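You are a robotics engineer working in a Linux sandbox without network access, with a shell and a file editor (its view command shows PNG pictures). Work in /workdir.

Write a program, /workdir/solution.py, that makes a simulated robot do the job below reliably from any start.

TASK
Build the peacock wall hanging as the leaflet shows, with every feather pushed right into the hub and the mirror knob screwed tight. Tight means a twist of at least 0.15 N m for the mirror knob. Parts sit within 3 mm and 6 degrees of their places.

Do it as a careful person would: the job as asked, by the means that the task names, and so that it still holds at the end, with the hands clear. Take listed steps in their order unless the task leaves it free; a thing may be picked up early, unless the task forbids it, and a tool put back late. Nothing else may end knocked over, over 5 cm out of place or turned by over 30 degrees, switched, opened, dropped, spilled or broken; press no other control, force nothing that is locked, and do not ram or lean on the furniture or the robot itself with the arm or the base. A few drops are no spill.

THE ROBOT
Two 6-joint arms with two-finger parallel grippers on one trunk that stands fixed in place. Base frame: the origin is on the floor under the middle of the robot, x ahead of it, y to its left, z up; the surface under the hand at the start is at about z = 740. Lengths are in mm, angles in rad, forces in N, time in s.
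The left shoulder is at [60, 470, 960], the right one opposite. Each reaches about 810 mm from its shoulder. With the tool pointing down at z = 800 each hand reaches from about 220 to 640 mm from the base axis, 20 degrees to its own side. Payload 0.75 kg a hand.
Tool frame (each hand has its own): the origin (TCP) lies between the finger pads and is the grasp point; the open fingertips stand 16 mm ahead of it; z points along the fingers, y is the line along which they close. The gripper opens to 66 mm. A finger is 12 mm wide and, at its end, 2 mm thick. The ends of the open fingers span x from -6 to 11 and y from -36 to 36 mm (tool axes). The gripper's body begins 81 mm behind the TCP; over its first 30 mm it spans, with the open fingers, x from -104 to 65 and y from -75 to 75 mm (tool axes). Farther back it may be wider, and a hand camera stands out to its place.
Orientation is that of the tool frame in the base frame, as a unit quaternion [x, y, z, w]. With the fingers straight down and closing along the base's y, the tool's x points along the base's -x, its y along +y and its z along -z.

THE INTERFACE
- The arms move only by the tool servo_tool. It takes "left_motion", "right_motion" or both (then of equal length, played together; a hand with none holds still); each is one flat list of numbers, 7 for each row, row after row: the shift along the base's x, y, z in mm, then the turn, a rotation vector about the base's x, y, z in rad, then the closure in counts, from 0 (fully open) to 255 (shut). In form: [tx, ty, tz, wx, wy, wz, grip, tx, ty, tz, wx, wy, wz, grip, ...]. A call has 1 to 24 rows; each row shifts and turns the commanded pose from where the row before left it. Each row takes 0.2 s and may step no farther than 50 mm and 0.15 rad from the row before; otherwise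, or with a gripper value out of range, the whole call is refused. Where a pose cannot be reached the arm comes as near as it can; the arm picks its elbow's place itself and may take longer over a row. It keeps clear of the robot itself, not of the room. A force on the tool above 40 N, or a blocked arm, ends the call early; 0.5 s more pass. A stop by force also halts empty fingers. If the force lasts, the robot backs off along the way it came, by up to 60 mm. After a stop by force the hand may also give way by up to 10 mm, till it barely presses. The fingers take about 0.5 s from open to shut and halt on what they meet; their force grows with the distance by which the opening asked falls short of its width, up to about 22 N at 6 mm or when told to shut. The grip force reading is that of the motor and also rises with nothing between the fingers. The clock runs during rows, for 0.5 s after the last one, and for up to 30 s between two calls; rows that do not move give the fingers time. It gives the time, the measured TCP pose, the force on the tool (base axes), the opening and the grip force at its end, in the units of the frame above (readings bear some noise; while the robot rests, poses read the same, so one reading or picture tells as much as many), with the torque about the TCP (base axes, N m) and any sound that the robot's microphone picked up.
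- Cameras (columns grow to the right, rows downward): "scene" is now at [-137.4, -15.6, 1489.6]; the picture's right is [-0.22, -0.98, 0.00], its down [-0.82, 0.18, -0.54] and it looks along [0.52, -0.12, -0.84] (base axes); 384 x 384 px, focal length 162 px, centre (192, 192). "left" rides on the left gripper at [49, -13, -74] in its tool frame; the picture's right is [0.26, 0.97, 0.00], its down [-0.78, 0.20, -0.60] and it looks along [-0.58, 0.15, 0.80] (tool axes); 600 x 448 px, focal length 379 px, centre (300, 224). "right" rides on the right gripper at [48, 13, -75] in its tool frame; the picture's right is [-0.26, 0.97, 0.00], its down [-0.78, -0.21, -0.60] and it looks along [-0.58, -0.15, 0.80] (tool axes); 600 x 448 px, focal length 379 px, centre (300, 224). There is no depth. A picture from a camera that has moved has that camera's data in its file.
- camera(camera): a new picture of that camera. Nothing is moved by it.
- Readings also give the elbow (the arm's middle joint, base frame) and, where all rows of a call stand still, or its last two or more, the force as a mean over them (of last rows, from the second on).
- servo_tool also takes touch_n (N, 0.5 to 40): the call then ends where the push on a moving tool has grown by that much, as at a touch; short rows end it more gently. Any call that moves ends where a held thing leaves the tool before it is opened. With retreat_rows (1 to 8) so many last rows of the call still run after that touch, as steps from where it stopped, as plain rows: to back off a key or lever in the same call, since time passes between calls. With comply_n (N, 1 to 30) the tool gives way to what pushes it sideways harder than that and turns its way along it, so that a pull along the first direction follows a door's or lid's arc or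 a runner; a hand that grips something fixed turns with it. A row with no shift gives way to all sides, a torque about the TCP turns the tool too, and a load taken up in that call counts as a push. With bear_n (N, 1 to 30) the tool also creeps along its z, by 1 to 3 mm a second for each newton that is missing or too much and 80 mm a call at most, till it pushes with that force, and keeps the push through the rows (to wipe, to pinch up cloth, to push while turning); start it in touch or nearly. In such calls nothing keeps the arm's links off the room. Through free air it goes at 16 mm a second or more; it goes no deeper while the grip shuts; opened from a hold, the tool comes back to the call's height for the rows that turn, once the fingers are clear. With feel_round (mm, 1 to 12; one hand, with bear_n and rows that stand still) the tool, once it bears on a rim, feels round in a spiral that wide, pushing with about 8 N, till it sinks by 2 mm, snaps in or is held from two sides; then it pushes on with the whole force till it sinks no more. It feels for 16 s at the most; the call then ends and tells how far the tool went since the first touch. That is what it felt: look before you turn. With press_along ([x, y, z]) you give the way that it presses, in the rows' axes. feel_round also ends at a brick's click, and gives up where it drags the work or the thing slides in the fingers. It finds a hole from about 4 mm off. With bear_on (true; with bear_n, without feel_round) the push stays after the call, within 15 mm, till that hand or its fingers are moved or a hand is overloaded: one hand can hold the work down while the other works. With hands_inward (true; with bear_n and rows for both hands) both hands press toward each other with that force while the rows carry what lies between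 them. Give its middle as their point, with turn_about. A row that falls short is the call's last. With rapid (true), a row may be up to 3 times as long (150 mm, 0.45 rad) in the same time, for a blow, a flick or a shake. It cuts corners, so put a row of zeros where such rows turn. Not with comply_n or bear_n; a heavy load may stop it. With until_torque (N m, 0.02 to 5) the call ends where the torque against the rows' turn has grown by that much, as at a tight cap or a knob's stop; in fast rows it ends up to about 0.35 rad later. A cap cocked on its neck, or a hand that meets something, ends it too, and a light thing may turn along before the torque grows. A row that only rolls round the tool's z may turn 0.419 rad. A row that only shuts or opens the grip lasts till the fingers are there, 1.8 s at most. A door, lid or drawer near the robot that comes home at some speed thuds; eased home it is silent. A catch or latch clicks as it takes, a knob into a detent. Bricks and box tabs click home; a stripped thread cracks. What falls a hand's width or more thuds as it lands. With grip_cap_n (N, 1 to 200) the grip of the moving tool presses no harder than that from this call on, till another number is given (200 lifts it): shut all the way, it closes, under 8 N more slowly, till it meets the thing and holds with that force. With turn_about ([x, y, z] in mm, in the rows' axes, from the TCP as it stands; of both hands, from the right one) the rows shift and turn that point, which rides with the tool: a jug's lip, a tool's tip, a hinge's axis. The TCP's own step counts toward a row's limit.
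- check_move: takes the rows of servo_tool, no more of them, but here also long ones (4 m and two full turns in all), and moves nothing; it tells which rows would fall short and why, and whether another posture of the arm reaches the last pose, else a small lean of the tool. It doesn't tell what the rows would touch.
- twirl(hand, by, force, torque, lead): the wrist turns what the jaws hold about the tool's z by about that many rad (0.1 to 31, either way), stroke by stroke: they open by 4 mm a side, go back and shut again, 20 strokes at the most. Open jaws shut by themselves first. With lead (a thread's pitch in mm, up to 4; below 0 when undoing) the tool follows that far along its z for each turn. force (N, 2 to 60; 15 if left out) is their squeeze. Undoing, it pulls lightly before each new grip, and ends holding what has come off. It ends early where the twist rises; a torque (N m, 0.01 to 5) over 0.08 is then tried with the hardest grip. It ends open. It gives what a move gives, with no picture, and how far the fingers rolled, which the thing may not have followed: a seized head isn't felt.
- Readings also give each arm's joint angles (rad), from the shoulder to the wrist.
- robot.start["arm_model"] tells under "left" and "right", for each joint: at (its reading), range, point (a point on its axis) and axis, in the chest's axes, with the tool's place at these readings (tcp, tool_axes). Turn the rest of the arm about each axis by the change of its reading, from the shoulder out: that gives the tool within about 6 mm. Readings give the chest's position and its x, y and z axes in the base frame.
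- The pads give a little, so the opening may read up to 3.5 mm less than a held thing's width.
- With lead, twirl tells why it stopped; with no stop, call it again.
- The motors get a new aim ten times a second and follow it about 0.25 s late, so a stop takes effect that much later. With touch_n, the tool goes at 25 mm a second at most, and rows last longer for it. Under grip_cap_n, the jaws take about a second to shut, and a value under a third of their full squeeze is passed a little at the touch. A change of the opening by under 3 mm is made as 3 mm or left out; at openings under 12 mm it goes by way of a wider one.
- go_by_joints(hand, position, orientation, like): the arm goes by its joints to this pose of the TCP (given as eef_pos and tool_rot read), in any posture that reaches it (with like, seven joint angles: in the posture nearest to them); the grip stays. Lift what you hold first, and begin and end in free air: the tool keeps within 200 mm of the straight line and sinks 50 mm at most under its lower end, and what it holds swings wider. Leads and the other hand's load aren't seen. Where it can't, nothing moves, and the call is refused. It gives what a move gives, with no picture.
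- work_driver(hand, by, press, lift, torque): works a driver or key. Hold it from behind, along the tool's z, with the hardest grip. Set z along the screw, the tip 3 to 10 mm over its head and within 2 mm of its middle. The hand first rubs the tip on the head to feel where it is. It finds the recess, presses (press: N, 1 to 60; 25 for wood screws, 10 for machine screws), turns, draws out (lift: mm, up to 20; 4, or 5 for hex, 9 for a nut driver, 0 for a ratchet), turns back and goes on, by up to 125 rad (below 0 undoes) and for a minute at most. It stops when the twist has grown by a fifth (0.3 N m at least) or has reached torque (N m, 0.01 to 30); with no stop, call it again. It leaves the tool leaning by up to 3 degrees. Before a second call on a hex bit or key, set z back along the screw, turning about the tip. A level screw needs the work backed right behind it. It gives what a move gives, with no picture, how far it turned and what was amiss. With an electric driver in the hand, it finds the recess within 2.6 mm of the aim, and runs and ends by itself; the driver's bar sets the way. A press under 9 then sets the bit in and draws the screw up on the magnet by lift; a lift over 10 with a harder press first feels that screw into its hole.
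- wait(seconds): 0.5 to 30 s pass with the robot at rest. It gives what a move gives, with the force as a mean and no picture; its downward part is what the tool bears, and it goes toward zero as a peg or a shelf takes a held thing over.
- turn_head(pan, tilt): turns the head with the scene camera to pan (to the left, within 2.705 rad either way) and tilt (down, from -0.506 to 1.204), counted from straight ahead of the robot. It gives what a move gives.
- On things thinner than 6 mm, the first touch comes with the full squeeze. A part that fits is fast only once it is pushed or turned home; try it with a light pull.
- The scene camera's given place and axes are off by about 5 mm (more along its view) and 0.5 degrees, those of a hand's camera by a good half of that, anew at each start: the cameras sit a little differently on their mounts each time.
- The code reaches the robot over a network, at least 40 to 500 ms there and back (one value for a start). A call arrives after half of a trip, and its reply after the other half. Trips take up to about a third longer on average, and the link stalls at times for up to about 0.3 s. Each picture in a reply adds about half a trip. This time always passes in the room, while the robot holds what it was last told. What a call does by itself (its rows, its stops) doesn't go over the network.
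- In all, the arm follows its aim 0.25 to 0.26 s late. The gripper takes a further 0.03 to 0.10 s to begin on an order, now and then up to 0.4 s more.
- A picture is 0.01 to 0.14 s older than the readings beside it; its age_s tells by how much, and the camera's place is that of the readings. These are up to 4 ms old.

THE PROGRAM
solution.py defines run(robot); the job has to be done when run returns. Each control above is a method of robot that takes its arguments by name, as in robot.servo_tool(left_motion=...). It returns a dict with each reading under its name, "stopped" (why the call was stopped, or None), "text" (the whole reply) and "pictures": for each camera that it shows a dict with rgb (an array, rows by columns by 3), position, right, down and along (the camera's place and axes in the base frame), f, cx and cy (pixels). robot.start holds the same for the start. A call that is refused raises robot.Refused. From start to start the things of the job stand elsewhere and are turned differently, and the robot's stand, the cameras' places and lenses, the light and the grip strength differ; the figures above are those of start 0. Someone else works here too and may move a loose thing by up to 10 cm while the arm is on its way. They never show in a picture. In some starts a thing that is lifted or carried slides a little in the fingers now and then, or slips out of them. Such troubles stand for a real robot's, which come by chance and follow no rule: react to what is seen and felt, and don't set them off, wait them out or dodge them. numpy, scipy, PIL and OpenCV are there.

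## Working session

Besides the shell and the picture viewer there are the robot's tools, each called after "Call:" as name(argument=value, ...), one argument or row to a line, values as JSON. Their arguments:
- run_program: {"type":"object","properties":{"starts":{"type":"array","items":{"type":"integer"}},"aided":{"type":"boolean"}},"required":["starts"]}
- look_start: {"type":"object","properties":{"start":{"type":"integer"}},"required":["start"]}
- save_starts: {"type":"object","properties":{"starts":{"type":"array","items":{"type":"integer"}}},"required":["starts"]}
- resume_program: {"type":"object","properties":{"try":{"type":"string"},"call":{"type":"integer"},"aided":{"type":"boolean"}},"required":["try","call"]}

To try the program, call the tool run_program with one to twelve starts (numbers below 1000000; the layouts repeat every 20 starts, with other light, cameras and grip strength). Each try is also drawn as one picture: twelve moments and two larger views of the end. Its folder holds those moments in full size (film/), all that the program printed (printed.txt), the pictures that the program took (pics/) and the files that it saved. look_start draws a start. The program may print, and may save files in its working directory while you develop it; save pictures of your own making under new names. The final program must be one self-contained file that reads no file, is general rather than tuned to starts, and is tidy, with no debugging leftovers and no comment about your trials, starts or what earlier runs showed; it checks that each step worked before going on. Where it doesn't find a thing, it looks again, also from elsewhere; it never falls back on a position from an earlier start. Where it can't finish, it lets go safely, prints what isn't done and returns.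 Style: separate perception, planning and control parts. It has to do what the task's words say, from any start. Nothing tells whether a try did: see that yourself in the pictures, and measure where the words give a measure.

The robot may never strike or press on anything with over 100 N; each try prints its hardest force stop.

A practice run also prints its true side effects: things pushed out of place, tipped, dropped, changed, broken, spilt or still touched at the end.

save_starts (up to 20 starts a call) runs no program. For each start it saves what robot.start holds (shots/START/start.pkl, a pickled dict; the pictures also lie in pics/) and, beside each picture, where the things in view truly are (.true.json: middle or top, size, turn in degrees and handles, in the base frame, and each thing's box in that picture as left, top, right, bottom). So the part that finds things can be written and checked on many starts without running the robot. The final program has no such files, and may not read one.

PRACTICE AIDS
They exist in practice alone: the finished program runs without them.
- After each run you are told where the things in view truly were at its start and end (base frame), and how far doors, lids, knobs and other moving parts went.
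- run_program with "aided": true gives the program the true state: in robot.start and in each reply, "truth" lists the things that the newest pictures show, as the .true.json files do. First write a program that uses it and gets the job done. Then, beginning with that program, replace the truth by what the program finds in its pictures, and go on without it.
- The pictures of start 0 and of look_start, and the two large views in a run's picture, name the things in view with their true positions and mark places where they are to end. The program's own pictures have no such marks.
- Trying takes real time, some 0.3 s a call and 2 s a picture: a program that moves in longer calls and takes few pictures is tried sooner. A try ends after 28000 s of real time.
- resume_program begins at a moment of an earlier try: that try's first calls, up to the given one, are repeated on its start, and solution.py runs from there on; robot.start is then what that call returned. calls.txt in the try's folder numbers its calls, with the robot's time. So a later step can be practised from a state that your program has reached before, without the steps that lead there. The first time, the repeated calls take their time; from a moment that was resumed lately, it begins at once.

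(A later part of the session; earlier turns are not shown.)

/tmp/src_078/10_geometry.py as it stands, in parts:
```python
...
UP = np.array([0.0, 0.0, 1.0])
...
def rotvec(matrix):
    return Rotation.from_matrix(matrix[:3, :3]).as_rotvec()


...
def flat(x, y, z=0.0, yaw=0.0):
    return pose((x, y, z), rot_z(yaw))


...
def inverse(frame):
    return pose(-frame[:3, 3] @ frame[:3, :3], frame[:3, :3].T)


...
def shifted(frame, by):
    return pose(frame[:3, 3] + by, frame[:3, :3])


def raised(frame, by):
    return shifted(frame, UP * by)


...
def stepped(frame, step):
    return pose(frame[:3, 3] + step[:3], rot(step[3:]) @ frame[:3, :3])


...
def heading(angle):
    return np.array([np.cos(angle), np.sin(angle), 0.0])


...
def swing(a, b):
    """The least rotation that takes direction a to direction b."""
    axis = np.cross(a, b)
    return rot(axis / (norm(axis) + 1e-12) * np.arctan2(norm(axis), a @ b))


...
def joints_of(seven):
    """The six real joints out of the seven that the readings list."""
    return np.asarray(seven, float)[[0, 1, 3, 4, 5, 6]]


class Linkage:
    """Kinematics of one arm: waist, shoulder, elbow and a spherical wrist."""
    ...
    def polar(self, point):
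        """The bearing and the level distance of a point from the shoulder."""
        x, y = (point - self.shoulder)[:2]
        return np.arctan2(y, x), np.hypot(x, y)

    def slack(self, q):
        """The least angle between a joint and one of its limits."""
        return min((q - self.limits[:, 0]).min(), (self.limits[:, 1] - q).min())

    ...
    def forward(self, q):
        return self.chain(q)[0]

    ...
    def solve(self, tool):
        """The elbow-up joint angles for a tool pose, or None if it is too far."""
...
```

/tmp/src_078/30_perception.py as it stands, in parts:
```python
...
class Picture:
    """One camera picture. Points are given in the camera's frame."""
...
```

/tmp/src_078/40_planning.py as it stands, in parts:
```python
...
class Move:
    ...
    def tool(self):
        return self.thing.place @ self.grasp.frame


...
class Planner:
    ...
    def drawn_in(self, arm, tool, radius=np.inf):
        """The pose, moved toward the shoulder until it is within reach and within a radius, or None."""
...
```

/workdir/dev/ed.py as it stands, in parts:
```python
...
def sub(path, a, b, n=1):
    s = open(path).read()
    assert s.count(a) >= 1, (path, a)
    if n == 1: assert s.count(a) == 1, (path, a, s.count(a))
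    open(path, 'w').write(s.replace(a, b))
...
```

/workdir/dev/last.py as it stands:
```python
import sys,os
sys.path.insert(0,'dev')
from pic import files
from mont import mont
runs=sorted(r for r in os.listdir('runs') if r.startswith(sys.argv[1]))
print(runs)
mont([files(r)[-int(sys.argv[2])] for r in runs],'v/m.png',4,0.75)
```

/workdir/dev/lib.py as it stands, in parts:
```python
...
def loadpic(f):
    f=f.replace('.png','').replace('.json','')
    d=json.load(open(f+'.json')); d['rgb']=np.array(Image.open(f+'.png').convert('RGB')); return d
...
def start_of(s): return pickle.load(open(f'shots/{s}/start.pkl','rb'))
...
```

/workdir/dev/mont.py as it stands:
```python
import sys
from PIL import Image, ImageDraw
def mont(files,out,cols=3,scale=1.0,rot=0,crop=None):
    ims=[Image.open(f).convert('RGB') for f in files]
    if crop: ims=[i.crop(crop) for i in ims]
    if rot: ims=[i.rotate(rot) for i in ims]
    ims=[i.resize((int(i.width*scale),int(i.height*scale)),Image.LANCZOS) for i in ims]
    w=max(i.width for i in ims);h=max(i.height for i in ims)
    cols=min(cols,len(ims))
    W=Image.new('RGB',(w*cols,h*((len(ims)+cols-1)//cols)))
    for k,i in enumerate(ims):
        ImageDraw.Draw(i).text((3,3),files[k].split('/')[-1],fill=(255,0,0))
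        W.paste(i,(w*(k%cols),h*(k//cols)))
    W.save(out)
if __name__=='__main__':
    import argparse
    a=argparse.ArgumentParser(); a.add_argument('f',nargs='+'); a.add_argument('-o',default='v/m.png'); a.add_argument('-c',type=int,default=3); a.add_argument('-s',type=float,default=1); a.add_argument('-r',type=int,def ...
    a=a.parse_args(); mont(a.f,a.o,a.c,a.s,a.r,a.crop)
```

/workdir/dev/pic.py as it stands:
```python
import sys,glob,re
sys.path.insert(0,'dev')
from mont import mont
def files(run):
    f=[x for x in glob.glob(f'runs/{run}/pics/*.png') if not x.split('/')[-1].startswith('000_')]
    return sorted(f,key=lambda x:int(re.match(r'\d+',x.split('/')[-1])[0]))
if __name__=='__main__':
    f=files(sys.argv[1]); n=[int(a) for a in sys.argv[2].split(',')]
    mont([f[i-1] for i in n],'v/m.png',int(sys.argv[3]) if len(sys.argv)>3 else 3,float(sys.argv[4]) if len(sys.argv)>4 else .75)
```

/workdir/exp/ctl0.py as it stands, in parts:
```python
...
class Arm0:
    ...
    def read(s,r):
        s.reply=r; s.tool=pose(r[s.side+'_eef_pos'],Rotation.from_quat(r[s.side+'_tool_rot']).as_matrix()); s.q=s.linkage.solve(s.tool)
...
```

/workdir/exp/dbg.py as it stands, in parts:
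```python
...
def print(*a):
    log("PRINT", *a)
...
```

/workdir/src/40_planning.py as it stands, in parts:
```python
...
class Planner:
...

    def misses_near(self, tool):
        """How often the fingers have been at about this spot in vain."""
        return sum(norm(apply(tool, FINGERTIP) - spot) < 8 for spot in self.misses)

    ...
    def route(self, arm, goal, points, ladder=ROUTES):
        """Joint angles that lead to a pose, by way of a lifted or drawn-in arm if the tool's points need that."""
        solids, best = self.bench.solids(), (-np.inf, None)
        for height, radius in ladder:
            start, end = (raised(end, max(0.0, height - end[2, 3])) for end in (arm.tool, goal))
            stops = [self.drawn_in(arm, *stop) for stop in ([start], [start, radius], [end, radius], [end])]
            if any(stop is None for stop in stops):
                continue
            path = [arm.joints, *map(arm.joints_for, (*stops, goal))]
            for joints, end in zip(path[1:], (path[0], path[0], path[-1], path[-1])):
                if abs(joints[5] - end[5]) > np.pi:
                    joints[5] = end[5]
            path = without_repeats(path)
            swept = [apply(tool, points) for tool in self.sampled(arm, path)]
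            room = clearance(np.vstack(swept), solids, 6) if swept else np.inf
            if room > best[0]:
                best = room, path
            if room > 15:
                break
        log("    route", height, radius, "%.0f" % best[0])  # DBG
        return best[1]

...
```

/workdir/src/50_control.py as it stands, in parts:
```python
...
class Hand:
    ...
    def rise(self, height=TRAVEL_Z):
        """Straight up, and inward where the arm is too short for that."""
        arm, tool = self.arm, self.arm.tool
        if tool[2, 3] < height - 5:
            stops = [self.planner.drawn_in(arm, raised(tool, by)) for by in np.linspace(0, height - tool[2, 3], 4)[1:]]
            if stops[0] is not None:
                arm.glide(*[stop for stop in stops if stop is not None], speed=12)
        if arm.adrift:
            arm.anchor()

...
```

View /workdir/runs/078_start14016/film.png

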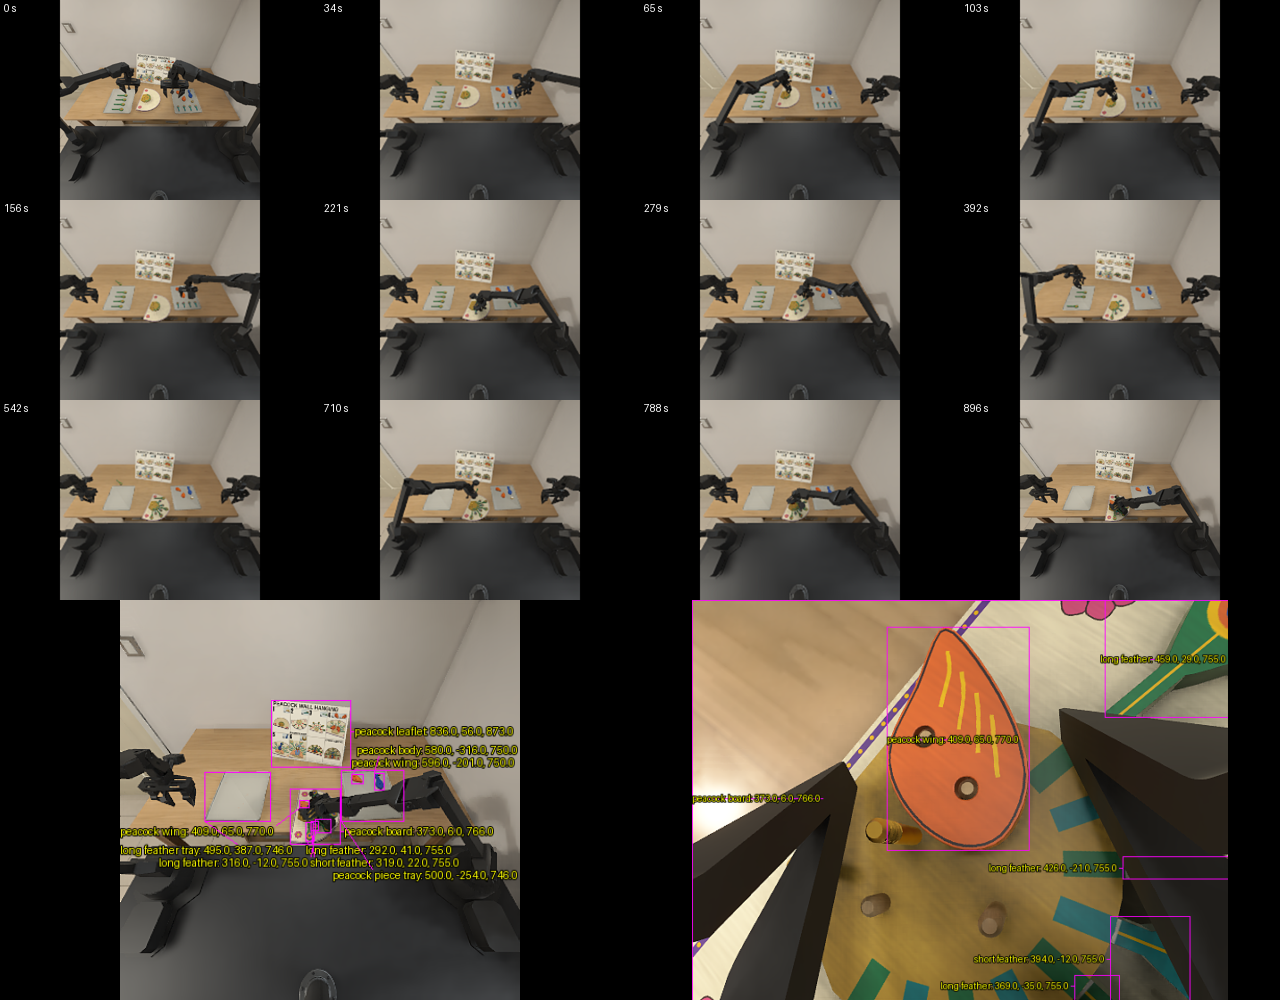

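```bash
cd /workdir && ls runs/078_start14016/pics | tail -12; f=$(ls runs/078_start14016/pics/*.json | grep -v true | tail -1); cat $f; echo; sed -n 420,700p src/50_control.py
```

```text
549_right.json
549_right.png
551_right.json
551_right.png
560_right.json
560_right.png
562_right.json
562_right.png
564_right.json
564_right.png
568_right.json
568_right.png
{"position": [393.1, 30.8, 865.2], "right": [0.5933, -0.7877, -0.1658], "down": [-0.8046, -0.574, -0.1521], "along": [0.0247, 0.2237, -0.9743], "f": 378.6, "cx": 300.0, "cy": 224.0, "age_s": 0.042}
            back = self.planner.over_knob(self.arm, self.bench.board.place, 20)
            self.arm.follow([self.arm.joints_for(tool) for tool in (raised(self.arm.tool, 6), back)])
        return False

    def grip_knob(self, off_axis):
        """Comes down on the knob on the stud and grips it hard; returns its height over home."""
        arm, board = self.arm, self.bench.board
        picture = self.vision.shoot(arm)
        board.stirred()
        before = board.place  # DBG
        if not self.vision.follow(picture, board, roam=100):
            raise Setback("the board does not show")
        place = self.bench.check(picture, KNOB_SEAT)
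        log("  knob", place is not None and desc(inverse(KNOB_SEAT.place) @ place), "board moved", st(step_between(before, board.place)))  # DBG
        if place is None:
            raise Setback("the knob does not show on the stud")
        height, tool = KNOB_SEAT.miss(place)[0], self.planner.over_knob(arm, board.place, 20)
        if norm((tool - arm.tool)[:2, 3]) > 10:
            raise Setback("the board has moved")
        arm.glide(raised(tool, max(height, 2.5) - 20) @ flat(-off_axis, 0), speed=2)
        log("  knob at", apply(inverse(arm.tool) @ board.place, np.r_[STUD, 40]).round(1))  # DBG
        arm.grip(2 * (KNOB_RADIUS - self.SQUEEZE))
        log("  knob at", apply(inverse(arm.tool) @ board.place, np.r_[STUD, 40]).round(1))  # DBG
        if not self.pinches():
            raise Setback("the knob is not on the stud")
        return height

    def stroke(self, down):
        """Turns the knob until it resists; once it is down, notes how far the twist rises over a free knob's."""
        arm, peak, start, opening = self.arm, 0.0, self.arm.tool, self.arm.opening
        step, self.snug = 0.15 if down else 0.6, down
        self.peaks.append(0.0)
        arm.rest(-UP * self.THREADING_FORCE)
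        for _ in range(round(2 * STROKE / step)):
            arm.roll(step)
            self.twists.append(arm.twist)
            rise = arm.twist - np.median(self.twists)
            peak = max(peak, rise)
            self.peaks[-1] = peak * down
            log("    roll %.2f twist %.2f" % ((_ + 1) * step, arm.twist), arm.reply[arm.side + "_ft_force"], arm.opening, st(step_between(start, arm.tool)), arm.reply[arm.other.side + "_ft_force"], *sounds(arm))  # DBG
            slipping = peak > 0.14 and rise < peak - 0.1 or arm.opening < opening - 2
            if peak > self.MOST_TWIST or slipping or norm((arm.tool - start)[:2, 3]) > 10:
                return
        self.snug = down and peak > 0.12

    def put_down(self, place):
        arm, part = self.arm, self.load
        self.lift()
        tool = place @ self.grasp.release
        self.carry(tool)
        if not part.tumbled:
            if self.bench.follow_board(self.sight_load()):
                raise Setback("the board has moved")
            levelled = place @ inverse(self.held)
            if not part.shape.round and self.planner.effort(arm, levelled, 0.02) < np.inf:
                tool = levelled
            tool = raised(tool, place[2, 3] + 0.5 - apply(tool @ self.held, part.shape.rim)[:, 2].min())
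        arm.glide(raised(tool, 14), learn=True)
        arm.glide(tool, speed=3)
        lying = arm.tool @ self.held
        log("  release", desc(lying), st(step_between(tool, arm.tool)))  # DBG
        self.let_go(66 if part.tumbled and abs(self.held[1, 2]) < 0.5 else 10)
        if not part.tumbled:
            self.bench.loose.append(part.put(flat(*lying[:2, 3], place[2, 3], yaw_of(lying)), (4, 4, 1.5, 0.1)))

    def drag(self, place):
        """Draws the board along the table; the arm gives under the pull, so it aims a little farther."""
        shift, start = (place - self.bench.board.place)[:3, 3] * (1, 1, 0), self.arm.tool
        try:
            self.arm.glide(self.within_reach(shifted(start, shift + unit(shift) * self.DRAG_LAG)), speed=4)
        finally:
            for thing in self.bench.board_and_riders():
                thing.put(shifted(thing.place, (self.arm.tool - start)[:3, 3] * (1, 1, 0)), (10, 10, 0.5, 0.2))
        self.let_go(14)

    def set_aside(self):
        """Puts the part in the fingers down on the nearest free place."""
        self.grasp = copy(self.grasp)
        self.grasp.final = False
        for place in self.planner.free_places(self.load, self.arm.tool[:3, 3]):
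            if self.planner.room_to_let_go(self.arm, self.load, self.grasp, place):
                return self.put_down(place)

    def recover(self):
        """After a setback, leaves the hand empty and clear of everything."""
        for attempt in range(4):
            try:
                if self.holds() and not self.engaged and attempt < 2:
                    self.set_aside()
                if self.pinches():
                    self.let_go()
                self.unload()
                return self.rise()
            except Exception as setback:
                if not isinstance(setback, Setback): log("PRINT CRASH", _trace())  # DBG
                print("Setback:", setback)
```

```bash
cd /workdir && cat src/60_job.py; cat dev/rp.py; grep -n "class Linkage" -A95 src/10_geometry.py
```

```text
# ======================================================================================
# The job
# ======================================================================================

class Job:
    ATTEMPTS = 6
    MOST_MOVES = 40
    TOLERANCE = 2.0
    SIDES = (0.0, 1.3, -1.3)

    def __init__(self, robot):
        self.robot = robot
        arms = [Arm(robot, side) for side in ("left", "right")]
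        arms[0].other, arms[1].other = arms[::-1]
        self.vision = Vision(robot, arms)
        self.bench = Bench(self.vision)
        self.planner = Planner(self.bench, arms)
        self.hands = {arm: Hand(arm, self.bench, self.planner) for arm in arms}
        self.active, self.tight = None, False
        self.drags, self.searches = 8, 0
        self.moves, self.refits, self.overlooked, self.fumbles, self.unfound = (Counter() for _ in range(5))

    def use(self, arm):
        """The hand of an arm, with the other one out of its way."""
        self.hands[arm.other].park()
        self.active = self.hands[arm]
        return self.active

    def look_at(self, point, height, turn=0.0, arms=None, slantwise=False):
        """A picture of a point on the table, or None if no hand can get one."""
        for arm in arms or self.planner.nearest_arms(point):
            tool = self.planner.viewpoint(arm, point, height, turn, slantwise)
            if tool is not None:
                return self.use(arm).look_from(tool)
        return None

    def overview(self):
        """A picture of the whole table, with the hands out of the way."""
        for hand in self.hands.values():
            hand.park()
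        return Picture(self.robot.camera(camera="scene")["pictures"]["scene"])

    def survey(self):
        for arm, hand in self.hands.items():
            hand.rise()
            self.vision.shoot(arm)
            hand.park()
        for pan, tilt in ((0, 0.91), (0, 0.75), (0.25, 1.0), (-0.25, 1.0)):
            self.robot.turn_head(pan=pan, tilt=tilt)
            if self.bench.survey(self.overview()):
                return
        raise Setback("the board, the trays and the leaflet do not all show")

    def find_board(self, arm=None, turn=0.0):
        """A picture of the board, whose place is then known."""
        board = self.bench.board
        for height, more in ((150, 0), (230, 0), (230, 1), (300, -1)):
            picture = self.look_at(board.place[:3, 3], height, turn + more, arm and [arm])
            if picture and self.vision.follow(picture, board, roam=140):
                return picture
        raise Setback("the board does not show")

    def calibrate(self, arm):
        """Views of the board from three sides tell how far the joints' readings are off."""
        for turn in self.SIDES:
            self.find_board(arm, turn)
            log("cal", arm.side, arm.offsets * 1e3, desc(self.bench.board.place))  # DBG

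    def open_seats(self, seats=SEATS):
        return [seat for seat in seats if seat not in self.bench.filled]

    def missing(self):
        """How many parts of each shape the open seats need beyond those that are known."""
        return Counter(seat.shape for seat in self.open_seats()) - Counter(part.shape for part in self.bench.loose)

    def scan(self, point, height=210, turn=0.0):
        picture = self.look_at(point, height, turn)
        if picture:
            self.bench.follow_board(picture)
            self.bench.observe(picture, point, 190)
        return picture

    def examine(self, shape, point):
        """Looks at a point slantwise from three sides, for a part that may lie any way up."""
        bench, part = self.bench, None
        for _ in range(3):
            pictures = (self.look_at(point, 95, turn + 0.3 * np.sin(self.searches), slantwise=True)
                        for turn in (0.0, 2.0, -2.0))
            views = [bench.clues(picture, shape) for picture in pictures if picture]
            part = bench.make_out(views, shape, point) if views else None
            if part is None or norm((part.middle - point)[:2]) < 30:
                break
            point = part.middle
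        if part:
            bench.loose.append(part if self.fumbles[shape] > 1 else bench.settled(part))

    def search(self):
        """Looks for the missing parts where they were last and from there outward, each time from other sides."""
        bench, aside = self.bench, 0.4 * np.sin(self.searches)
        self.searches += 1
        if bench.filled:
            self.find_board()
        if any(self.fumbles[shape] > 1 for shape in self.missing()):
            bench.resurvey(self.overview())
        tracked = [shape for shape in self.missing() if shape in bench.last_seen and self.fumbles[shape] % 4 < 3]
        for shape in tracked:
            self.examine(shape, bench.last_seen[shape])
        for height, turn in ((210, 0.0), (170, 1.2 * (-1) ** self.searches)):
            points = [np.array(point) for point in product((300, 490, 680), range(-600, 601, 200), [TABLE_Z])]
            while points and self.missing():
                shape = next(iter(self.missing()))
                hint = np.mean([part.middle for part in bench.parts(shape)] or [bench.board.middle], 0)
                points.sort(key=lambda point: norm((point - bench.last_seen.get(shape, hint))[:2]))
                point = points.pop(0)
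                picture = self.scan(point, height, turn + aside)
                if picture and shape in self.missing() and (turn or shape in tracked):
                    spots, area = bench.traces([bench.clues(picture, shape)], point, 130, (10,))
                    log("    traces", shape.name, round(area), spots[:1].round())  # DBG
                    if area > 90:
                        self.examine(shape, np.median(spots, 0))
        self.unfound = self.missing()

    def review(self, seat, picture):
        """Tells whether a picture shows a seat's part; if that is not home, it counts as loose again."""
        bench = self.bench
        place = bench.check(picture, seat, np.clip(0.57 - 0.07 * self.overlooked[seat], 0.36, 0.5))
        if place is None:
            return False
        log("  review", SEATS.index(seat), seat.shape.name, desc(inverse(seat.place) @ place), "error %.1f" % seat.error(place))  # DBG
        allowed = min(self.TOLERANCE + 0.4 * self.refits[seat], 3.0)
        cocked = place[2, 2] < np.cos(9 * DEG)
        bench.mark(seat, seat.has_taken(place) and not cocked if seat is KNOB_SEAT else seat.error(place) < allowed)
        if seat not in bench.filled:
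            log("RETRY refit", seat.shape.name)  # DBG
            self.refits[seat] += 1
            place = bench.board.place @ place
            part = Tumbled(seat.shape, place) if cocked else bench.thing(seat.shape.name, place, (2, 2, 1, 0.05))
            bench.loose.append(part)
        return True

    def inspect(self, seats, picture=None):
        """Looks at seats, from other sides if need be; one whose part does not show counts as open."""
        board, unseen, views = self.bench.board, list(seats), Counter()
        while unseen:
            board.stirred()
            if picture and self.vision.follow(picture, board, roam=100):
                unseen = [seat for seat in unseen if not self.review(seat, picture)]
            if unseen and views[unseen[0]] == len(self.SIDES):
                self.overlooked[unseen[0]] += 1
                self.bench.mark(unseen.pop(0), False)
            if unseen:
                spot = apply(board.place @ unseen[0].place, unseen[0].shape.middle)
                picture = self.look_at((spot + board.place[:3, 3]) / 2, 140, self.SIDES[views[unseen[0]]])
                views[unseen[0]] += 1

    def confirm(self, seat):
        self.active.arm.grip(66)
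        self.inspect([seat], self.vision.shoot(self.active.arm))

    def plan(self, seats):
        """The board is drawn into reach while it is bare, for feathers shake loose on the way."""
        bench, planner = self.bench, self.planner
        for part in bench.loose:
            if part.tumbled and (move := planner.righting_move(part)):
                return move
        bench.loose = [bench.settled(part) if part.tumbled else part for part in bench.loose]
        parts = [part for part in bench.loose if not part.tumbled and any(part.shape is seat.shape for seat in seats)]
        if not parts:
            return None
        move = planner.board_move(SEATS) if self.drags and not bench.filled else None
        self.drags = self.drags - 1 if move else 0
        if move is None and planner.overhang() > 22:
            move = planner.board_move(seats)
        return move or planner.next_move(parts, seats) or planner.board_move(seats, parts)

    def approach(self, move):
        """Looks at a thing from above; returns the move as it is best in the light of that, or None."""
        hand = self.use(move.arm)
        hand.arm.set_opening(66)
        hand.hover(move.tool)
        if move.thing.tumbled:
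            return move
        picture, before = self.vision.shoot(hand.arm), move.tool
        if move.thing is self.bench.board:
            move.thing.stirred()
            seen = self.vision.follow(picture, move.thing, roam=140)
            return move if seen and norm((move.tool - before)[:3, 3]) < 10 else None
        board_moved = self.bench.follow_board(picture)
        self.bench.observe(picture, move.thing.middle, 130)
        thing_moved = norm(step_between(before, move.tool) * (1, 1, 1, 99, 99, 99)) > 15
        if board_moved or thing_moved or move.thing not in self.bench.loose:
            return None
        if move.nudges:
            return move
        picks = [pick for pick in self.planner.picks(move.thing, [move.grasp], margin=0.0) if pick.arm is move.arm]
        if not picks or picks[0].cost > move.cost + 1:
            return None
        move.opening = picks[0].opening
        return move

    def carry_out(self, move):
        hand = self.active
        if move.nudges:
            return hand.nudge(move)
        hand.take(move)
        if move.thing is self.bench.board:
            hand.drag(move.place)
            hand.arm.grip(66)
            if not self.vision.follow(self.vision.shoot(hand.arm), move.thing, roam=60):
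                self.find_board()
            log("  dragged", desc(move.thing.place))  # DBG
        elif move.seat is None:
            hand.put_down(move.place)
        else:
            hand.mount(move.seat)
            self.confirm(move.seat)

    def advance(self, seats):
        """Makes one move toward filling the seats, once every part is accounted for."""
        self.moves[len(self.bench.filled)] += 1
        if self.moves[len(self.bench.filled)] > self.MOST_MOVES:
            raise Setback("too many moves have come to nothing")
        if self.missing() - self.unfound:
            self.search()
        self.unfound &= self.missing()
        move = self.plan(seats)
        if move is None:
            self.look_again(seats)
            seats = self.open_seats(seats)
            move = self.plan(seats)
        if seats:
            self.attempt(move)

    def look_again(self, seats):
        """With no move in sight, doubts where the board and the parts for the seats are."""
        self.planner.misses.clear()
        self.find_board()
        for part in self.bench.loose:
            if part.tumbled or self.bench.seat_of(part) or any(part.shape is seat.shape for seat in seats):
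                self.distrust(part)
        self.search()

    def distrust(self, part):
        """The part will be looked for anew, first at a seat that it is close to."""
        self.fumbles[part.shape] += 1
        self.bench.forget(part)
        self.inspect(self.bench.seats_near(part))

    def attempt(self, move):
        if move is None:
            raise Setback("nothing in reach would help")
        log("MOVE", move.arm.side, move.thing.shape.name, desc(move.thing.place), gd(move.grasp), "cost %.1f" % move.cost, "seat %d" % SEATS.index(move.seat) if move.seat else desc(move.place), "TUMBLED" * move.thing.tumbled)  # DBG
        try:
            if self.approach(move):
                self.carry_out(move)
                self.fumbles[move.thing.shape] = 0
            else:
                self.planner.failures[move.thing, move.arm, move.grasp] += 0.3
                self.fumbles[move.thing.shape] += move.thing not in self.bench.loose
                log("RETRY approach")  # DBG
        except Setback as setback:
            print("Setback:", setback)
            self.planner.failures[move.thing, move.arm, move.grasp] += 1.5
            self.take_stock(move)

    def take_stock(self, move):
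        """After a move has failed, empties the hand and finds out what has become of the thing."""
        at_seat, left_lying = self.active.engaged, move.thing in self.bench.loose
        self.active.recover()
        if at_seat:
            self.confirm(move.seat)
        elif left_lying:
            self.planner.misses.append(apply(move.tool, FINGERTIP))
            self.distrust(move.thing)

    def fill(self, step):
        """Carries out one step of the leaflet, and puts right what shifts meanwhile."""
        seats = [seat for seat in SEATS if seat in step or seat.slides and SEATS.index(seat) < SEATS.index(step[0])]
        while True:
            if not self.open_seats(seats):
                self.inspect(seats)
            if not self.open_seats(seats):
                return
            self.advance(next(filter(None, map(self.open_seats, LEAFLET_STEPS.values()))))

    def tighten(self):
        """One hand holds the board down while the other one screws the knob tight."""
        self.fill([KNOB_SEAT])
        while (plan := self.planner.knob_plan(self.bench.board.place)) is None:
            self.attempt(self.planner.board_move([KNOB_SEAT]))
        turner, holder = self.hands[plan[0]], self.use(plan[0].other)
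        holder.bear_on(plan[1], Hand.HOLDING_FORCE)
        self.active = turner
        self.tight = turner.screw()
        turner.rise(turner.arm.tool[2, 3] + 50)
        holder.park()
        if not self.tight:
            raise Setback("the knob does not get tight")

    def persist(self, action, *arguments):
        """Carries out an action, and begins it again after a setback."""
        for _ in range(self.ATTEMPTS):
            try:
                return action(*arguments)
            except Exception as setback:
                if not isinstance(setback, Setback): log("PRINT CRASH", _trace())  # DBG
                print("Setback:", setback)
                self.empty_hands()
        raise Setback("the same step has failed again and again")

    def empty_hands(self):
        for hand in sorted(self.hands.values(), key=lambda hand: hand is not self.active):
            hand.recover()

    def prepare(self):
        self.persist(self.survey)
        surveyed = self.bench.board.middle
        for arm in self.hands:
            self.persist(self.calibrate, arm)
        self.bench.realign((surveyed - self.bench.board.middle) * (1, 1, 0))
        for tray, x in product(self.bench.trays[::-1], (-75, 75)):
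            self.persist(self.scan, apply(tray.place, (x, 0, 0)))
        self.persist(self.search)

    def build(self):
        for step in LEAFLET_STEPS.values():
            self.persist(self.fill, step)
        self.persist(self.tighten)
        self.persist(self.fill, [KNOB_SEAT])

    def withdraw(self):
        self.empty_hands()
        for hand in self.hands.values():
            try:
                hand.park()
            except Exception as setback:
                print("Setback:", setback)

    def report(self):
        undone = [title for title, seats in LEAFLET_STEPS.items() if self.open_seats(seats)]
        undone += ["tightening the knob"] * (not self.tight)
        print(f"Not done: {', '.join(undone)}." if undone else "The peacock is built, and its knob is tight.")


def run(robot):
    job = Job(robot)
    try:
        job.prepare()
        job.build()
    except Setback as setback:
        print("Giving up:", setback)
    job.withdraw()
    job.report()
exec(open('dev/lib.py').read())
import os, io, zlib, base64, re
sys.path.insert(0,'dev')
from pic import files
def st(v): return '[%.1f %.1f %.1f | %.1f %.1f %.1f]' % (*v[:3], *(v[3:] / DEG))
def gd(g): return 'w%.0f lean(%.0f %.0f)' % (g.width, *np.degrees(np.arcsin(g.frame[:2, 2])))
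_CALLS=[0,0]
_d=open('exp/dbg.py').read(); exec(_d[_d.index('def _names'):_d.index('_SHOTS = {}')])
def states(run): return sorted(int(re.findall(r'\d+',f)[-1]) for f in glob.glob(f'runs/{run}/state_*.bin'))
def job_at(run,call): return _load(open(f'runs/{run}/state_{max(s for s in states(run) if s<=call)}.bin').read(),None)
def shot(run,n,job,opening=66):
    f=files(run)[n-1]; side='left' if 'left' in f else 'right'; arm=[a for a in job.hands if a.side==side][0]
    S=start_of(int(run.split('start')[1])%20); p=Picture(loadpic(f)); p.arm=arm
    given=inverse(arm.linkage.forward(joints_of(S[side+'_joint angles'])))@Picture(S['pictures'][side]).read_pose
    p.joints=arm.linkage.solve(p.read_pose@inverse(given)); blockf(p,job.vision.mounts[arm],opening); return p
def recorded(run,n):
    """picture n with the recorded camera, board, load"""
    T,S=pickle.load(open(f"runs/{run}/truth.pkl","rb")); s=S[n]; p=Picture(loadpic(files(run)[n-1+int(os.environ.get("OFF",0))])); blockf(p,s['mount'],s['opening'])
    if s['load']: p.solids=[(pr,inverse(s['mount'])@s['held']@at) for pr,at in SHAPES[s['load']].solids]
    return p,s,T.get(n)
130:class Linkage:
131-    """Kinematics of one arm: waist, shoulder, elbow and a spherical wrist."""
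132-
133-    def __init__(self, start, side):
134-        model = start["arm_model"][side]
135-        points, at = joints_of(model["point"]), joints_of(model["at"])
136-        self.sense = np.sign(model["axis"][0][2])
137-        self.limits = joints_of(model["range"])
138-        self.shoulder = np.asarray(start["chest position"]) + points[1]
139-        self.upper = (points[2] - points[1]) @ rot_z(self.sense * at[0]) @ rot_y(at[1]) * [1, 0, 1]
140-        self.forearm = norm(points[4] - points[2])
141-        self.hand = norm(model["tcp"] - points[4])
142-
143-    def polar(self, point):
144-        """The bearing and the level distance of a point from the shoulder."""
145-        x, y = (point - self.shoulder)[:2]
146-        return np.arctan2(y, x), np.hypot(x, y)
147-
148-    def slack(self, q):
149-        """The least angle between a joint and one of its limits."""
150-        return min((q - self.limits[:, 0]).min(), (self.limits[:, 1] - q).min())
151-
152-    def chain(self, q):
153-        """The tool's pose, and the places and axes of the joints."""
154-        waist = rot_z(self.sense * q[0])
155-        elbow = self.shoulder + waist @ rot_y(q[1]) @ self.upper
156-        forearm = waist @ rot_y(q[1] + q[2])
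157-        wrist = elbow + forearm[:, 2] * self.forearm
158-        rolled = forearm @ rot_z(self.sense * q[3])
159-        tool = rolled @ rot_y(q[4]) @ rot_z(self.sense * q[5])
160-        places = np.array([self.shoulder, self.shoulder, elbow, wrist, wrist, wrist])
161-        axes = np.array([UP * self.sense, waist[:, 1], waist[:, 1], forearm[:, 2] * self.sense,
162-                         rolled[:, 1], tool[:, 2] * self.sense])
163-        return pose(wrist + tool[:, 2] * self.hand, tool), places, axes
164-
165-    def forward(self, q):
166-        return self.chain(q)[0]
167-
168-    def jacobian(self, q):
169-        tool, places, axes = self.chain(q)
170-        return np.vstack([np.cross(axes, tool[:3, 3] - places).T, axes.T])
171-
172-    def solve(self, tool):
173-        """The elbow-up joint angles for a tool pose, or None if it is too far."""
174-        x, y, z = tool[:3, 3] - tool[:3, 2] * self.hand - self.shoulder
175-        a, b, crank = norm(self.upper), self.forearm, np.arctan2(self.upper[0], self.upper[2])
176-        cosine = (x * x + y * y + z * z - a * a - b * b) / (2 * a * b)
177-        if abs(cosine) > 1:
178-            return None
179-        bend, bearing = np.arccos(cosine), np.arctan2(y, x)
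180-        lift = np.arctan2(np.hypot(x, y), z) - np.arctan2(b * np.sin(bend), a + b * cosine)
181-        m = (rot_z(bearing) @ rot_y(lift + bend)).T @ tool[:3, :3]
182-        return np.array([self.sense * bearing, lift - crank, bend + crank,
183-                         self.sense * np.arctan2(m[1, 2], m[0, 2]), np.arccos(np.clip(m[2, 2], -1, 1)),
184-                         self.sense * np.arctan2(m[2, 1], -m[2, 0])])
185-
186-
```

```bash
cd /workdir && cat dev/lib.py | head -40; cat > /tmp/t1.py <<'E'
exec(open('dev/rp.py').read())
run='078_start14016'
S=start_of(16)
L=Linkage(S,'right')
print(np.round(L.limits,3))
given=inverse(L.forward(joints_of(S['right_joint angles'])))@Picture(S['pictures']['right']).read_pose
for f in files(run)[-8:]:
    p=Picture(loadpic(f)); tool=p.read_pose@inverse(given); q=L.solve(tool)
    print(f[-14:], tool[:3,3].round(), np.round(q,3), 'slack %.3f'%L.slack(q))
for dz in (0,40,70):
  for by in (0,50,100,200,300,390):
    b,d=L.polar(tool[:3,3]-tool[:3,2]*L.hand)
    t=shifted(raised(tool,dz),-heading(b)*by); q=L.solve(t)
    print(dz,by,None if q is None else (np.round(q,3), round(L.slack(q),3)))
E
python3 /tmp/t1.py
```

```text
import pickle,sys,json,glob,time
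from PIL import Image
for _f in sorted(glob.glob('src/*.py')): exec(compile(open(_f).read(),_f,'exec'))
np.set_printoptions(precision=2, suppress=True, linewidth=190)
def loadpic(f):
    f=f.replace('.png','').replace('.json','')
    d=json.load(open(f+'.json')); d['rgb']=np.array(Image.open(f+'.png').convert('RGB')); return d
def save(im,f='v/m.png'): Image.fromarray(np.ascontiguousarray(np.clip(im,0,255).astype(np.uint8))).save(f)
def start_of(s): return pickle.load(open(f'shots/{s}/start.pkl','rb'))
def draw(pic,items,s=1,mask=True):
    im=pic.rgb.copy()
    if mask:
        e=cv2.morphologyEx(pic.blocked,cv2.MORPH_GRADIENT,np.ones((2,2)))>0; im[e]=(0,255,255)
    im=cv2.resize(im,None,fx=s,fy=s,interpolation=cv2.INTER_CUBIC).clip(0,255).astype(np.uint8)
    for shape,frame in items:
        e=visible_edges(pic,shape,frame)
        for uv in pic.project(apply(frame,e['point'])): cv2.circle(im,tuple((uv*s*16-8).astype(int)),int(10+4*s),(255,0,255),-1,cv2.LINE_AA,4)
    return im
def tile(ims,c):
    ims=list(ims); h=max(i.shape[0] for i in ims); w=max(i.shape[1] for i in ims)
    ims=[np.pad(i,((0,h-i.shape[0]),(0,w-i.shape[1]),(0,0))) for i in ims]
    while len(ims)%c: ims.append(np.zeros_like(ims[0]))
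    return np.vstack([np.hstack(ims[i:i+c]) for i in range(0,len(ims),c)])
def truth_pose(t,name=None):
    n={'peacock board':'board','peacock body':'body','mirror knob':'knob'}.get(t['name'],t['name'])
    if n=='peacock wing': n=name or 'right wing'
    if n not in SHAPES: return None,None
    sh=SHAPES[n]; R=rot_z(t['yaw']*DEG); c=np.array(t['centre'],float)-R@np.r_[sh.middle[:2],0]; c[2]=t['foot_top_z'][0]+(10 if n=='board' else 0)
    return n,pose(c,R)
def mounts(S,h):
    pic=Picture(S['pictures'][h]); m=S['arm_model'][h]
    T=pose(S[h+'_eef_pos'],nearest_rotation(np.array(m['tool_axes']).T)); M=inverse(T)@pic.read_pose
    f=Fit(pic,fingertip_shape(66),lambda x:inverse(stepped(M,x)),np.diag([3,3,3,.004,.004,.004])**2*9,reaches=(36,28,20,12,8,5,3,2.5))
    return M,inverse(f.frame)
def blockf(pic,Mt,w):
    for sd in(1,-1): pic.block(apply(inverse(Mt),finger_corners(w,sd)))
_FOUND=[]; _CALLS=[0,0]
def log(*a): pass
def desc(T): return '[%.1f %.1f %.1f | %.1f %.1f %.1f]'%(*T[:3,3],*(rotvec(T)/DEG))
[[-3.05  3.05]
 [-1.81  1.22]
 [ 0.04  3.11]
 [-3.05  3.05]
 [-1.83  2.2 ]
 [-3.05  3.05]]
/535_right.png [401.  52. 790.] [ 1.04  0.84  1.29 -0.31  0.47 -2.63] slack 0.385
/547_right.png [402.  52. 789.] [ 1.04  0.83  1.32 -0.38  0.41 -2.57] slack 0.389
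/549_right.png [401.  52. 791.] [ 1.04  0.81  1.38 -0.43  0.33 -2.56] slack 0.410
/551_right.png [402.  53. 789.] [ 1.03  0.82  1.37 -0.43  0.33 -2.56] slack 0.400
/560_right.png [401.  53. 785.] [ 1.04  0.82  1.4  -0.56  0.27 -2.42] slack 0.401
/562_right.png [401.  53. 781.] [ 1.04  0.82  1.45 -0.81  0.19 -2.19] slack 0.399
/564_right.png [401.  53. 779.] [ 1.05  0.83  1.48 -1.35  0.18 -1.65] slack 0.394
/568_right.png [401.  54. 780.] [ 1.05  0.83  1.48 -1.34  0.18 -1.66] slack 0.394
0 0 (array([ 1.05,  0.83,  1.48, -1.34,  0.18, -1.66]), np.float64(0.394))
0 50 (array([ 1.05,  0.71,  1.73, -2.07,  0.2 , -0.92]), np.float64(0.509))
0 100 (array([ 1.05,  0.62,  1.96, -2.47,  0.28, -0.51]), np.float64(0.585))
0 200 (array([ 1.05,  0.46,  2.35, -2.77,  0.5 , -0.19]), np.float64(0.288))
0 300 (array([ 1.05,  0.38,  2.71, -2.88,  0.75, -0.05]), np.float64(0.172))
0 390 (array([ 1.05,  0.46,  3.  , -2.95,  1.11,  0.05]), np.float64(0.109))
40 0 (array([ 1.05,  0.74,  1.49, -0.98,  0.21, -2.03]), np.float64(0.481))
40 50 (array([ 1.05,  0.62,  1.74, -1.63,  0.18, -1.37]), np.float64(0.605))
40 100 (array([ 1.05,  0.51,  1.97, -2.19,  0.22, -0.8 ]), np.float64(0.714))
40 200 (array([ 1.05,  0.32,  2.36, -2.64,  0.38, -0.33]), np.float64(0.41))
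40 300 (array([ 1.05,  0.15,  2.72, -2.8 ,  0.56, -0.15]), np.float64(0.251))
40 390 (array([ 1.05,  0.05,  3.03, -2.88,  0.74, -0.05]), np.float64(0.078))
70 0 (array([ 1.05,  0.68,  1.49, -0.77,  0.25, -2.24]), np.float64(0.541))
70 50 (array([ 1.05,  0.55,  1.74, -1.24,  0.19, -1.76]), np.float64(0.673))
70 100 (array([ 1.05,  0.43,  1.96, -1.82,  0.18, -1.17]), np.float64(0.79))
70 200 (array([ 1.05,  0.21,  2.36, -2.47,  0.28, -0.51]), np.float64(0.585))
70 300 (array([ 1.05, -0.  ,  2.71, -2.68,  0.4 , -0.29]), np.float64(0.376))
70 390 (array([ 1.05, -0.26,  3.02, -2.72,  0.44, -0.25]), np.float64(0.092))
```

```bash
cd /workdir && cat dev/ed.py && cat build.sh && sed -n 1,128p src/10_geometry.py | grep -n "def " -A6 | sed -n 1,150p
```

```text
import re
G,M,P,L,C,J = ['src/%s.py' % n for n in ('10_geometry','20_models','30_perception','40_planning','50_control','60_job')]
def sub(path, a, b, n=1):
    s = open(path).read()
    assert s.count(a) >= 1, (path, a)
    if n == 1: assert s.count(a) == 1, (path, a, s.count(a))
    open(path, 'w').write(s.replace(a, b))
def between(path, a, b, new):
    s = open(path).read(); i = s.index(a); j = s.index(b, i + 1) if b else len(s)
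    open(path, 'w').write(s[:i] + new + s[j:])
#!/bin/bash
cd /workdir
if [ "$1" = final ]; then cat src/*.py | grep -v '# DBG$' > solution.py; else cat src/*.py exp/am.py $1 exp/dbg.py > solution.py; fi
python3 -m py_compile solution.py && rm -rf __pycache__
25:def rot(vector):
26-    return cv2.Rodrigues(np.asarray(vector, float))[0]
27-
28-
29:def rot_x(angle):
30-    c, s = np.cos(angle), np.sin(angle)
31-    return np.array([[1, 0, 0], [0, c, -s], [0, s, c]])
32-
33-
34:def rot_y(angle):
35-    c, s = np.cos(angle), np.sin(angle)
36-    return np.array([[c, 0, s], [0, 1, 0], [-s, 0, c]])
37-
38-
39:def rot_z(angle):
40-    c, s = np.cos(angle), np.sin(angle)
41-    return np.array([[c, -s, 0], [s, c, 0], [0, 0, 1]])
42-
43-
44:def rotvec(matrix):
45-    return Rotation.from_matrix(matrix[:3, :3]).as_rotvec()
46-
47-
48:def pose(position=(0, 0, 0), rotation=np.eye(3)):
49-    result = np.eye(4)
50-    result[:3, :3] = rotation
51-    result[:3, 3] = position
52-    return result
53-
54-
55:def flat(x, y, z=0.0, yaw=0.0):
56-    return pose((x, y, z), rot_z(yaw))
57-
58-
59:def downward(position, yaw):
60-    """A tool that points down, its camera looking toward yaw."""
61-    return pose(position, rot_z(yaw) * (-1, 1, -1))
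62-
63-
64:def inverse(frame):
65-    return pose(-frame[:3, 3] @ frame[:3, :3], frame[:3, :3].T)
66-
67-
68:def apply(frame, points):
69-    return np.asarray(points, float) @ frame[:3, :3].T + frame[:3, 3]
70-
71-
72:def shifted(frame, by):
73-    return pose(frame[:3, 3] + by, frame[:3, :3])
74-
75-
76:def raised(frame, by):
77-    return shifted(frame, UP * by)
78-
79-
80:def step_between(a, b):
81-    """The shift and the turn, in the outer frame's axes, that take pose a to pose b."""
82-    return np.r_[b[:3, 3] - a[:3, 3], rotvec(b[:3, :3] @ a[:3, :3].T)]
83-
84-
85:def stepped(frame, step):
86-    return pose(frame[:3, 3] + step[:3], rot(step[3:]) @ frame[:3, :3])
87-
88-
89:def yaw_of(frame):
90-    return np.arctan2(frame[1, 0] - frame[0, 1], frame[0, 0] + frame[1, 1])
91-
92-
93:def heading(angle):
94-    return np.array([np.cos(angle), np.sin(angle), 0.0])
95-
96-
97:def norm(vector):
98-    return float(np.linalg.norm(vector))
99-
100-
101:def unit(vector):
102-    return vector / np.linalg.norm(vector, axis=-1, keepdims=True)
103-
104-
105:def swing(a, b):
106-    """The least rotation that takes direction a to direction b."""
107-    axis = np.cross(a, b)
108-    return rot(axis / (norm(axis) + 1e-12) * np.arctan2(norm(axis), a @ b))
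109-
110-
111:def turning_about(point, rotation):
112-    return pose(point - rotation @ point, rotation)
113-
114-
115:def nearest_rotation(matrix):
116-    u, _, vt = np.linalg.svd(matrix)
117-    return u @ vt
118-
119-
120:def derivative(function, at):
121-    value = function(at)
122-    return np.stack([(function(at + step) - value) / 1e-5 for step in 1e-5 * np.eye(len(at))], 1)
123-
124-
125:def joints_of(seven):
126-    """The six real joints out of the seven that the readings list."""
127-    return np.asarray(seven, float)[[0, 1, 3, 4, 5, 6]]
128-
```

```bash
cd /workdir && python3 dev/last.py 078 1
```

```text
['078_start14000', '078_start14003', '078_start14006', '078_start14007', '078_start14009', '078_start14010', '078_start14012', '078_start14013', '078_start14015', '078_start14016', '078_start14018', '078_start14019']
```

View /workdir/v/m.png

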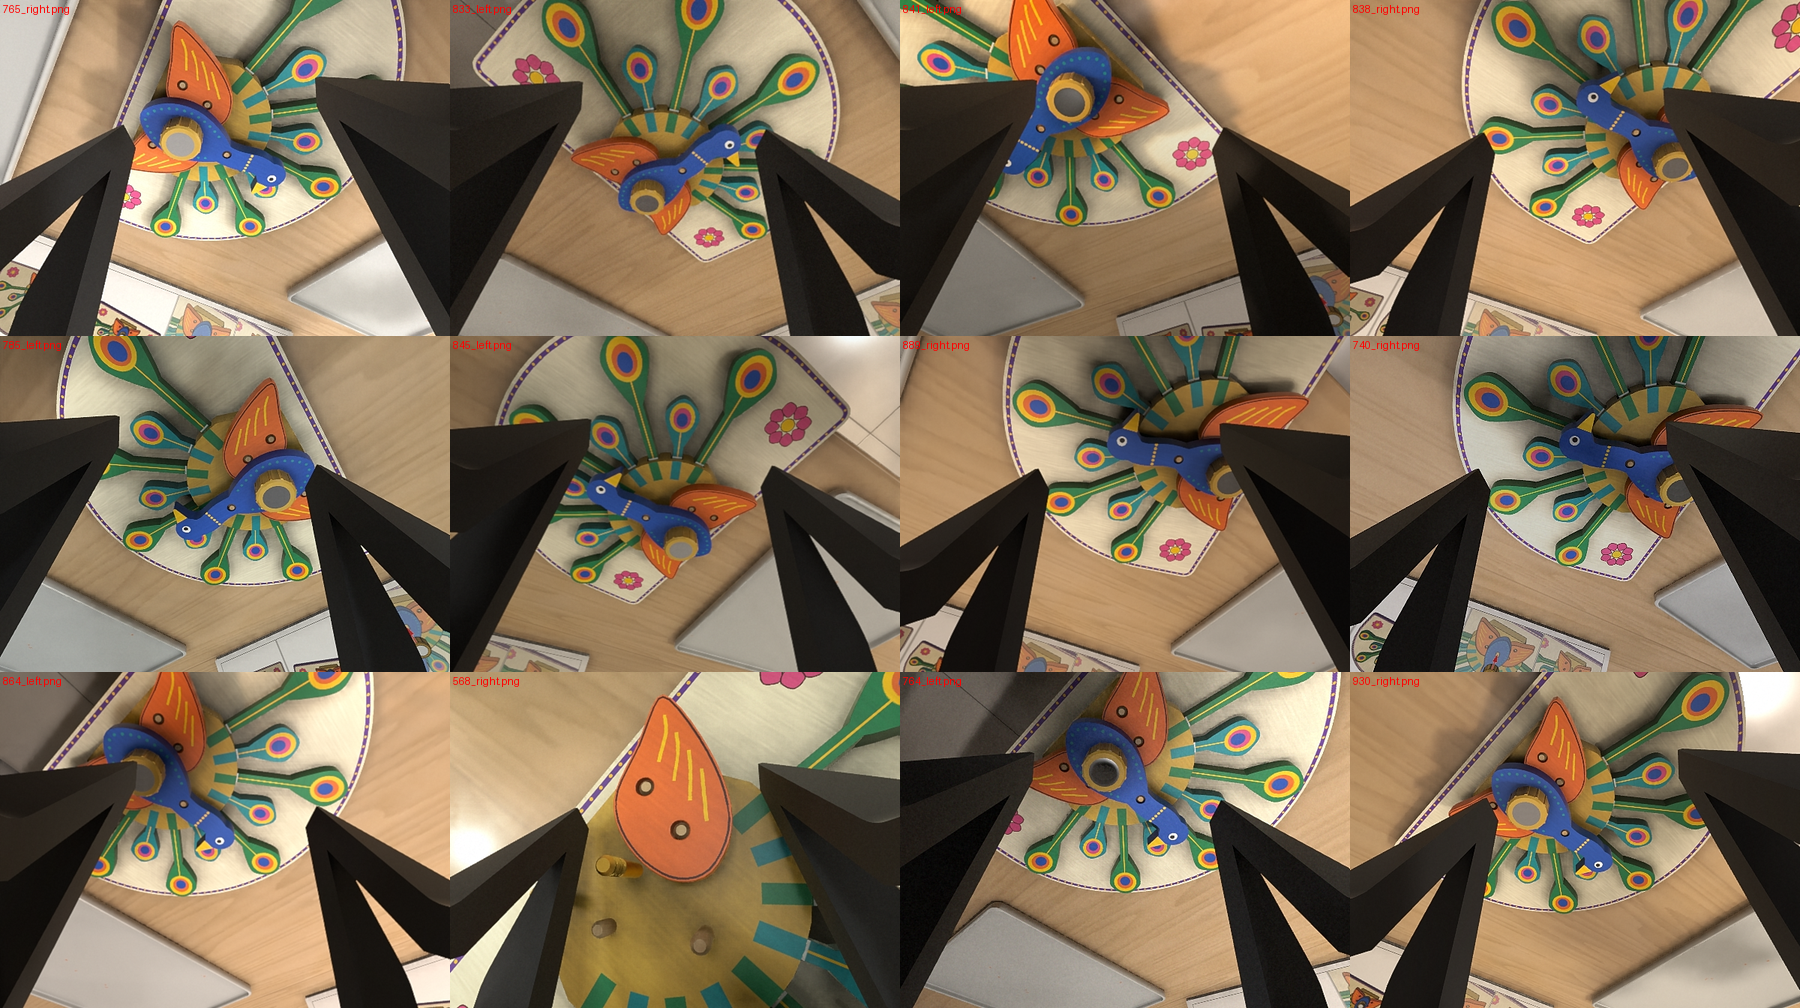

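```bash
cd /workdir && cat > /tmp/e1.py <<'E'
exec(open('dev/ed.py').read())
sub(L, '''    def misses_near(self, tool):''', '''    def eased(self, arm, tool, radius=np.inf):
        """A pose of the arm as it stands, drawn in; if the wrist is awkward, it is set more upright or rolled back."""
        upright, back = rotvec(swing(tool[:3, 2], -UP)), -0.2 * arm.linkage.sense * np.sign(arm.joints[5])
        poses = (stepped(tool, np.r_[0, 0, 0, upright * share]) @ flat(0, 0, 0, roll)
                 for share, roll in product((0, 0.15, 0.3, 0.5, 1), (0, back)))
        nearer = (self.drawn_in(arm, turned, radius) for turned in poses)
        return next((stop for stop in nearer if stop is not None), None)

    def misses_near(self, tool):''')
sub(L, '''            stops = [self.drawn_in(arm, *stop) for stop in ([start], [start, radius], [end, radius], [end])]
''', '''            stops = [self.eased(arm, start), self.eased(arm, start, radius),
                     self.drawn_in(arm, end, radius), self.drawn_in(arm, end)]
''')
sub(C, '''            stops = [self.planner.drawn_in(arm, raised(tool, by)) for by in np.linspace(0, height - tool[2, 3], 4)[1:]]''',
       '''            stops = [self.planner.eased(arm, raised(tool, by)) for by in np.linspace(0, height - tool[2, 3], 4)[1:]]''')
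E
python3 /tmp/e1.py
ls runs | grep -E "^07[0-7]" | head -40 | tr '\n' ' '; ls runs/077_start12010 | head; cat exp/am.py | head -30
```

```text
070_start8806 071_start8818 072_start8818 073_start9900 073_start9902 073_start9904 073_start9906 073_start9907 073_start9909 073_start9912 073_start9913 073_start9915 073_start9916 073_start9918 073_start9919 074_start9906 075_start12000 075_start12001 075_start12003 075_start12005 075_start12006 075_start12008 075_start12010 075_start12011 075_start12014 075_start12016 075_start12017 075_start12019 076_start13002 076_start13004 076_start13007 076_start13009 076_start13012 076_start13013 076_start13015 076_start13018 076_start13026 076_start13039 076_start13050 076_start13056 calls.txt
film
film.png
found.pkl
log.txt
pics
printed.txt
solution.py
state_101.bin
state_125.bin
AM={'left': {'at': [0.97302, 0.61872, 0.0, 0.85032, 0.00087, 1.69786, 0.96813], 'range': [[-3.05433, 3.05433], [-1.81514, 1.22173], [0.0, 0.0], [0.03491, 3.10669], [-3.05433, 3.05433], [-1.8326, 2.19911], [-3.05433, 3.05433]], 'point': [[60.0, 470.0, -48.1], [60.0, 470.0, 0.0], [60.0, 470.0, 0.0], [185.2, 286.1, 209.8], [297.2, 121.6, 230.2], [353.2, 39.4, 240.3], [351.6, 41.5, 135.6]], 'axis': [[0.0, 0.0, -1.0], [0.8266, 0.5628, 0.0], [0.0, 0.0, 0.0], [0.8266, 0.5628, 0.0], [-0.5599, 0.8223, -0.1015], [0.8266, 0.5628, -0.0009], [0.015, -0.0205, 0.9997]], 'slides': [False, False, False, False, False, False, False], 'tcp': [350.3, 43.5, 40.6], 'tool_axes': [[-0.9999, 0.0041, 0.0143], [0.0044, 0.9998, 0.0204], [-0.0142, 0.0205, -0.9997]]}, 'right': {'at': [0.43546, 0.10612, 0.0, 1.58214, 0.0007, 1.4748, 0.43127], 'range': [[-3.05433, 3.05433], [-1.81514, 1.22173], [0.0, 0.0], [0.03491, 3.10669], [-3.05433, 3.05433], [-1.8326, 2.19911], [-3.05433, 3.05433]], 'point':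 [[60.0, -470.0, -48.0], [60.0, -470.0, 0.0], [60.0, -470.0, 0.0], [142.5, -431.6, 292.0], [322.6, -347.8, 268.6], [412.6, -305.9, 256.8], [410.6, -306.8, 152.1]], 'axis': [[0.0, 0.0, 1.0], [-0.4219, 0.9067, 0.0], [0.0, 0.0, 0.0], [-0.4219, 0.9067, 0.0], [0.9004, 0.4189, -0.1172], [-0.4218, 0.9067, 0.0006], [-0.0197, -0.0085, -0.9998]], 'slides': [False, False, False, False, False, False, False], 'tcp': [408.8, -307.6, 57.1], 'tool_axes': [[-0.9998, -0.0033, 0.019], [-0.0035, 1.0, -0.0084], [-0.0189, -0.0085, -0.9998]]}}
```

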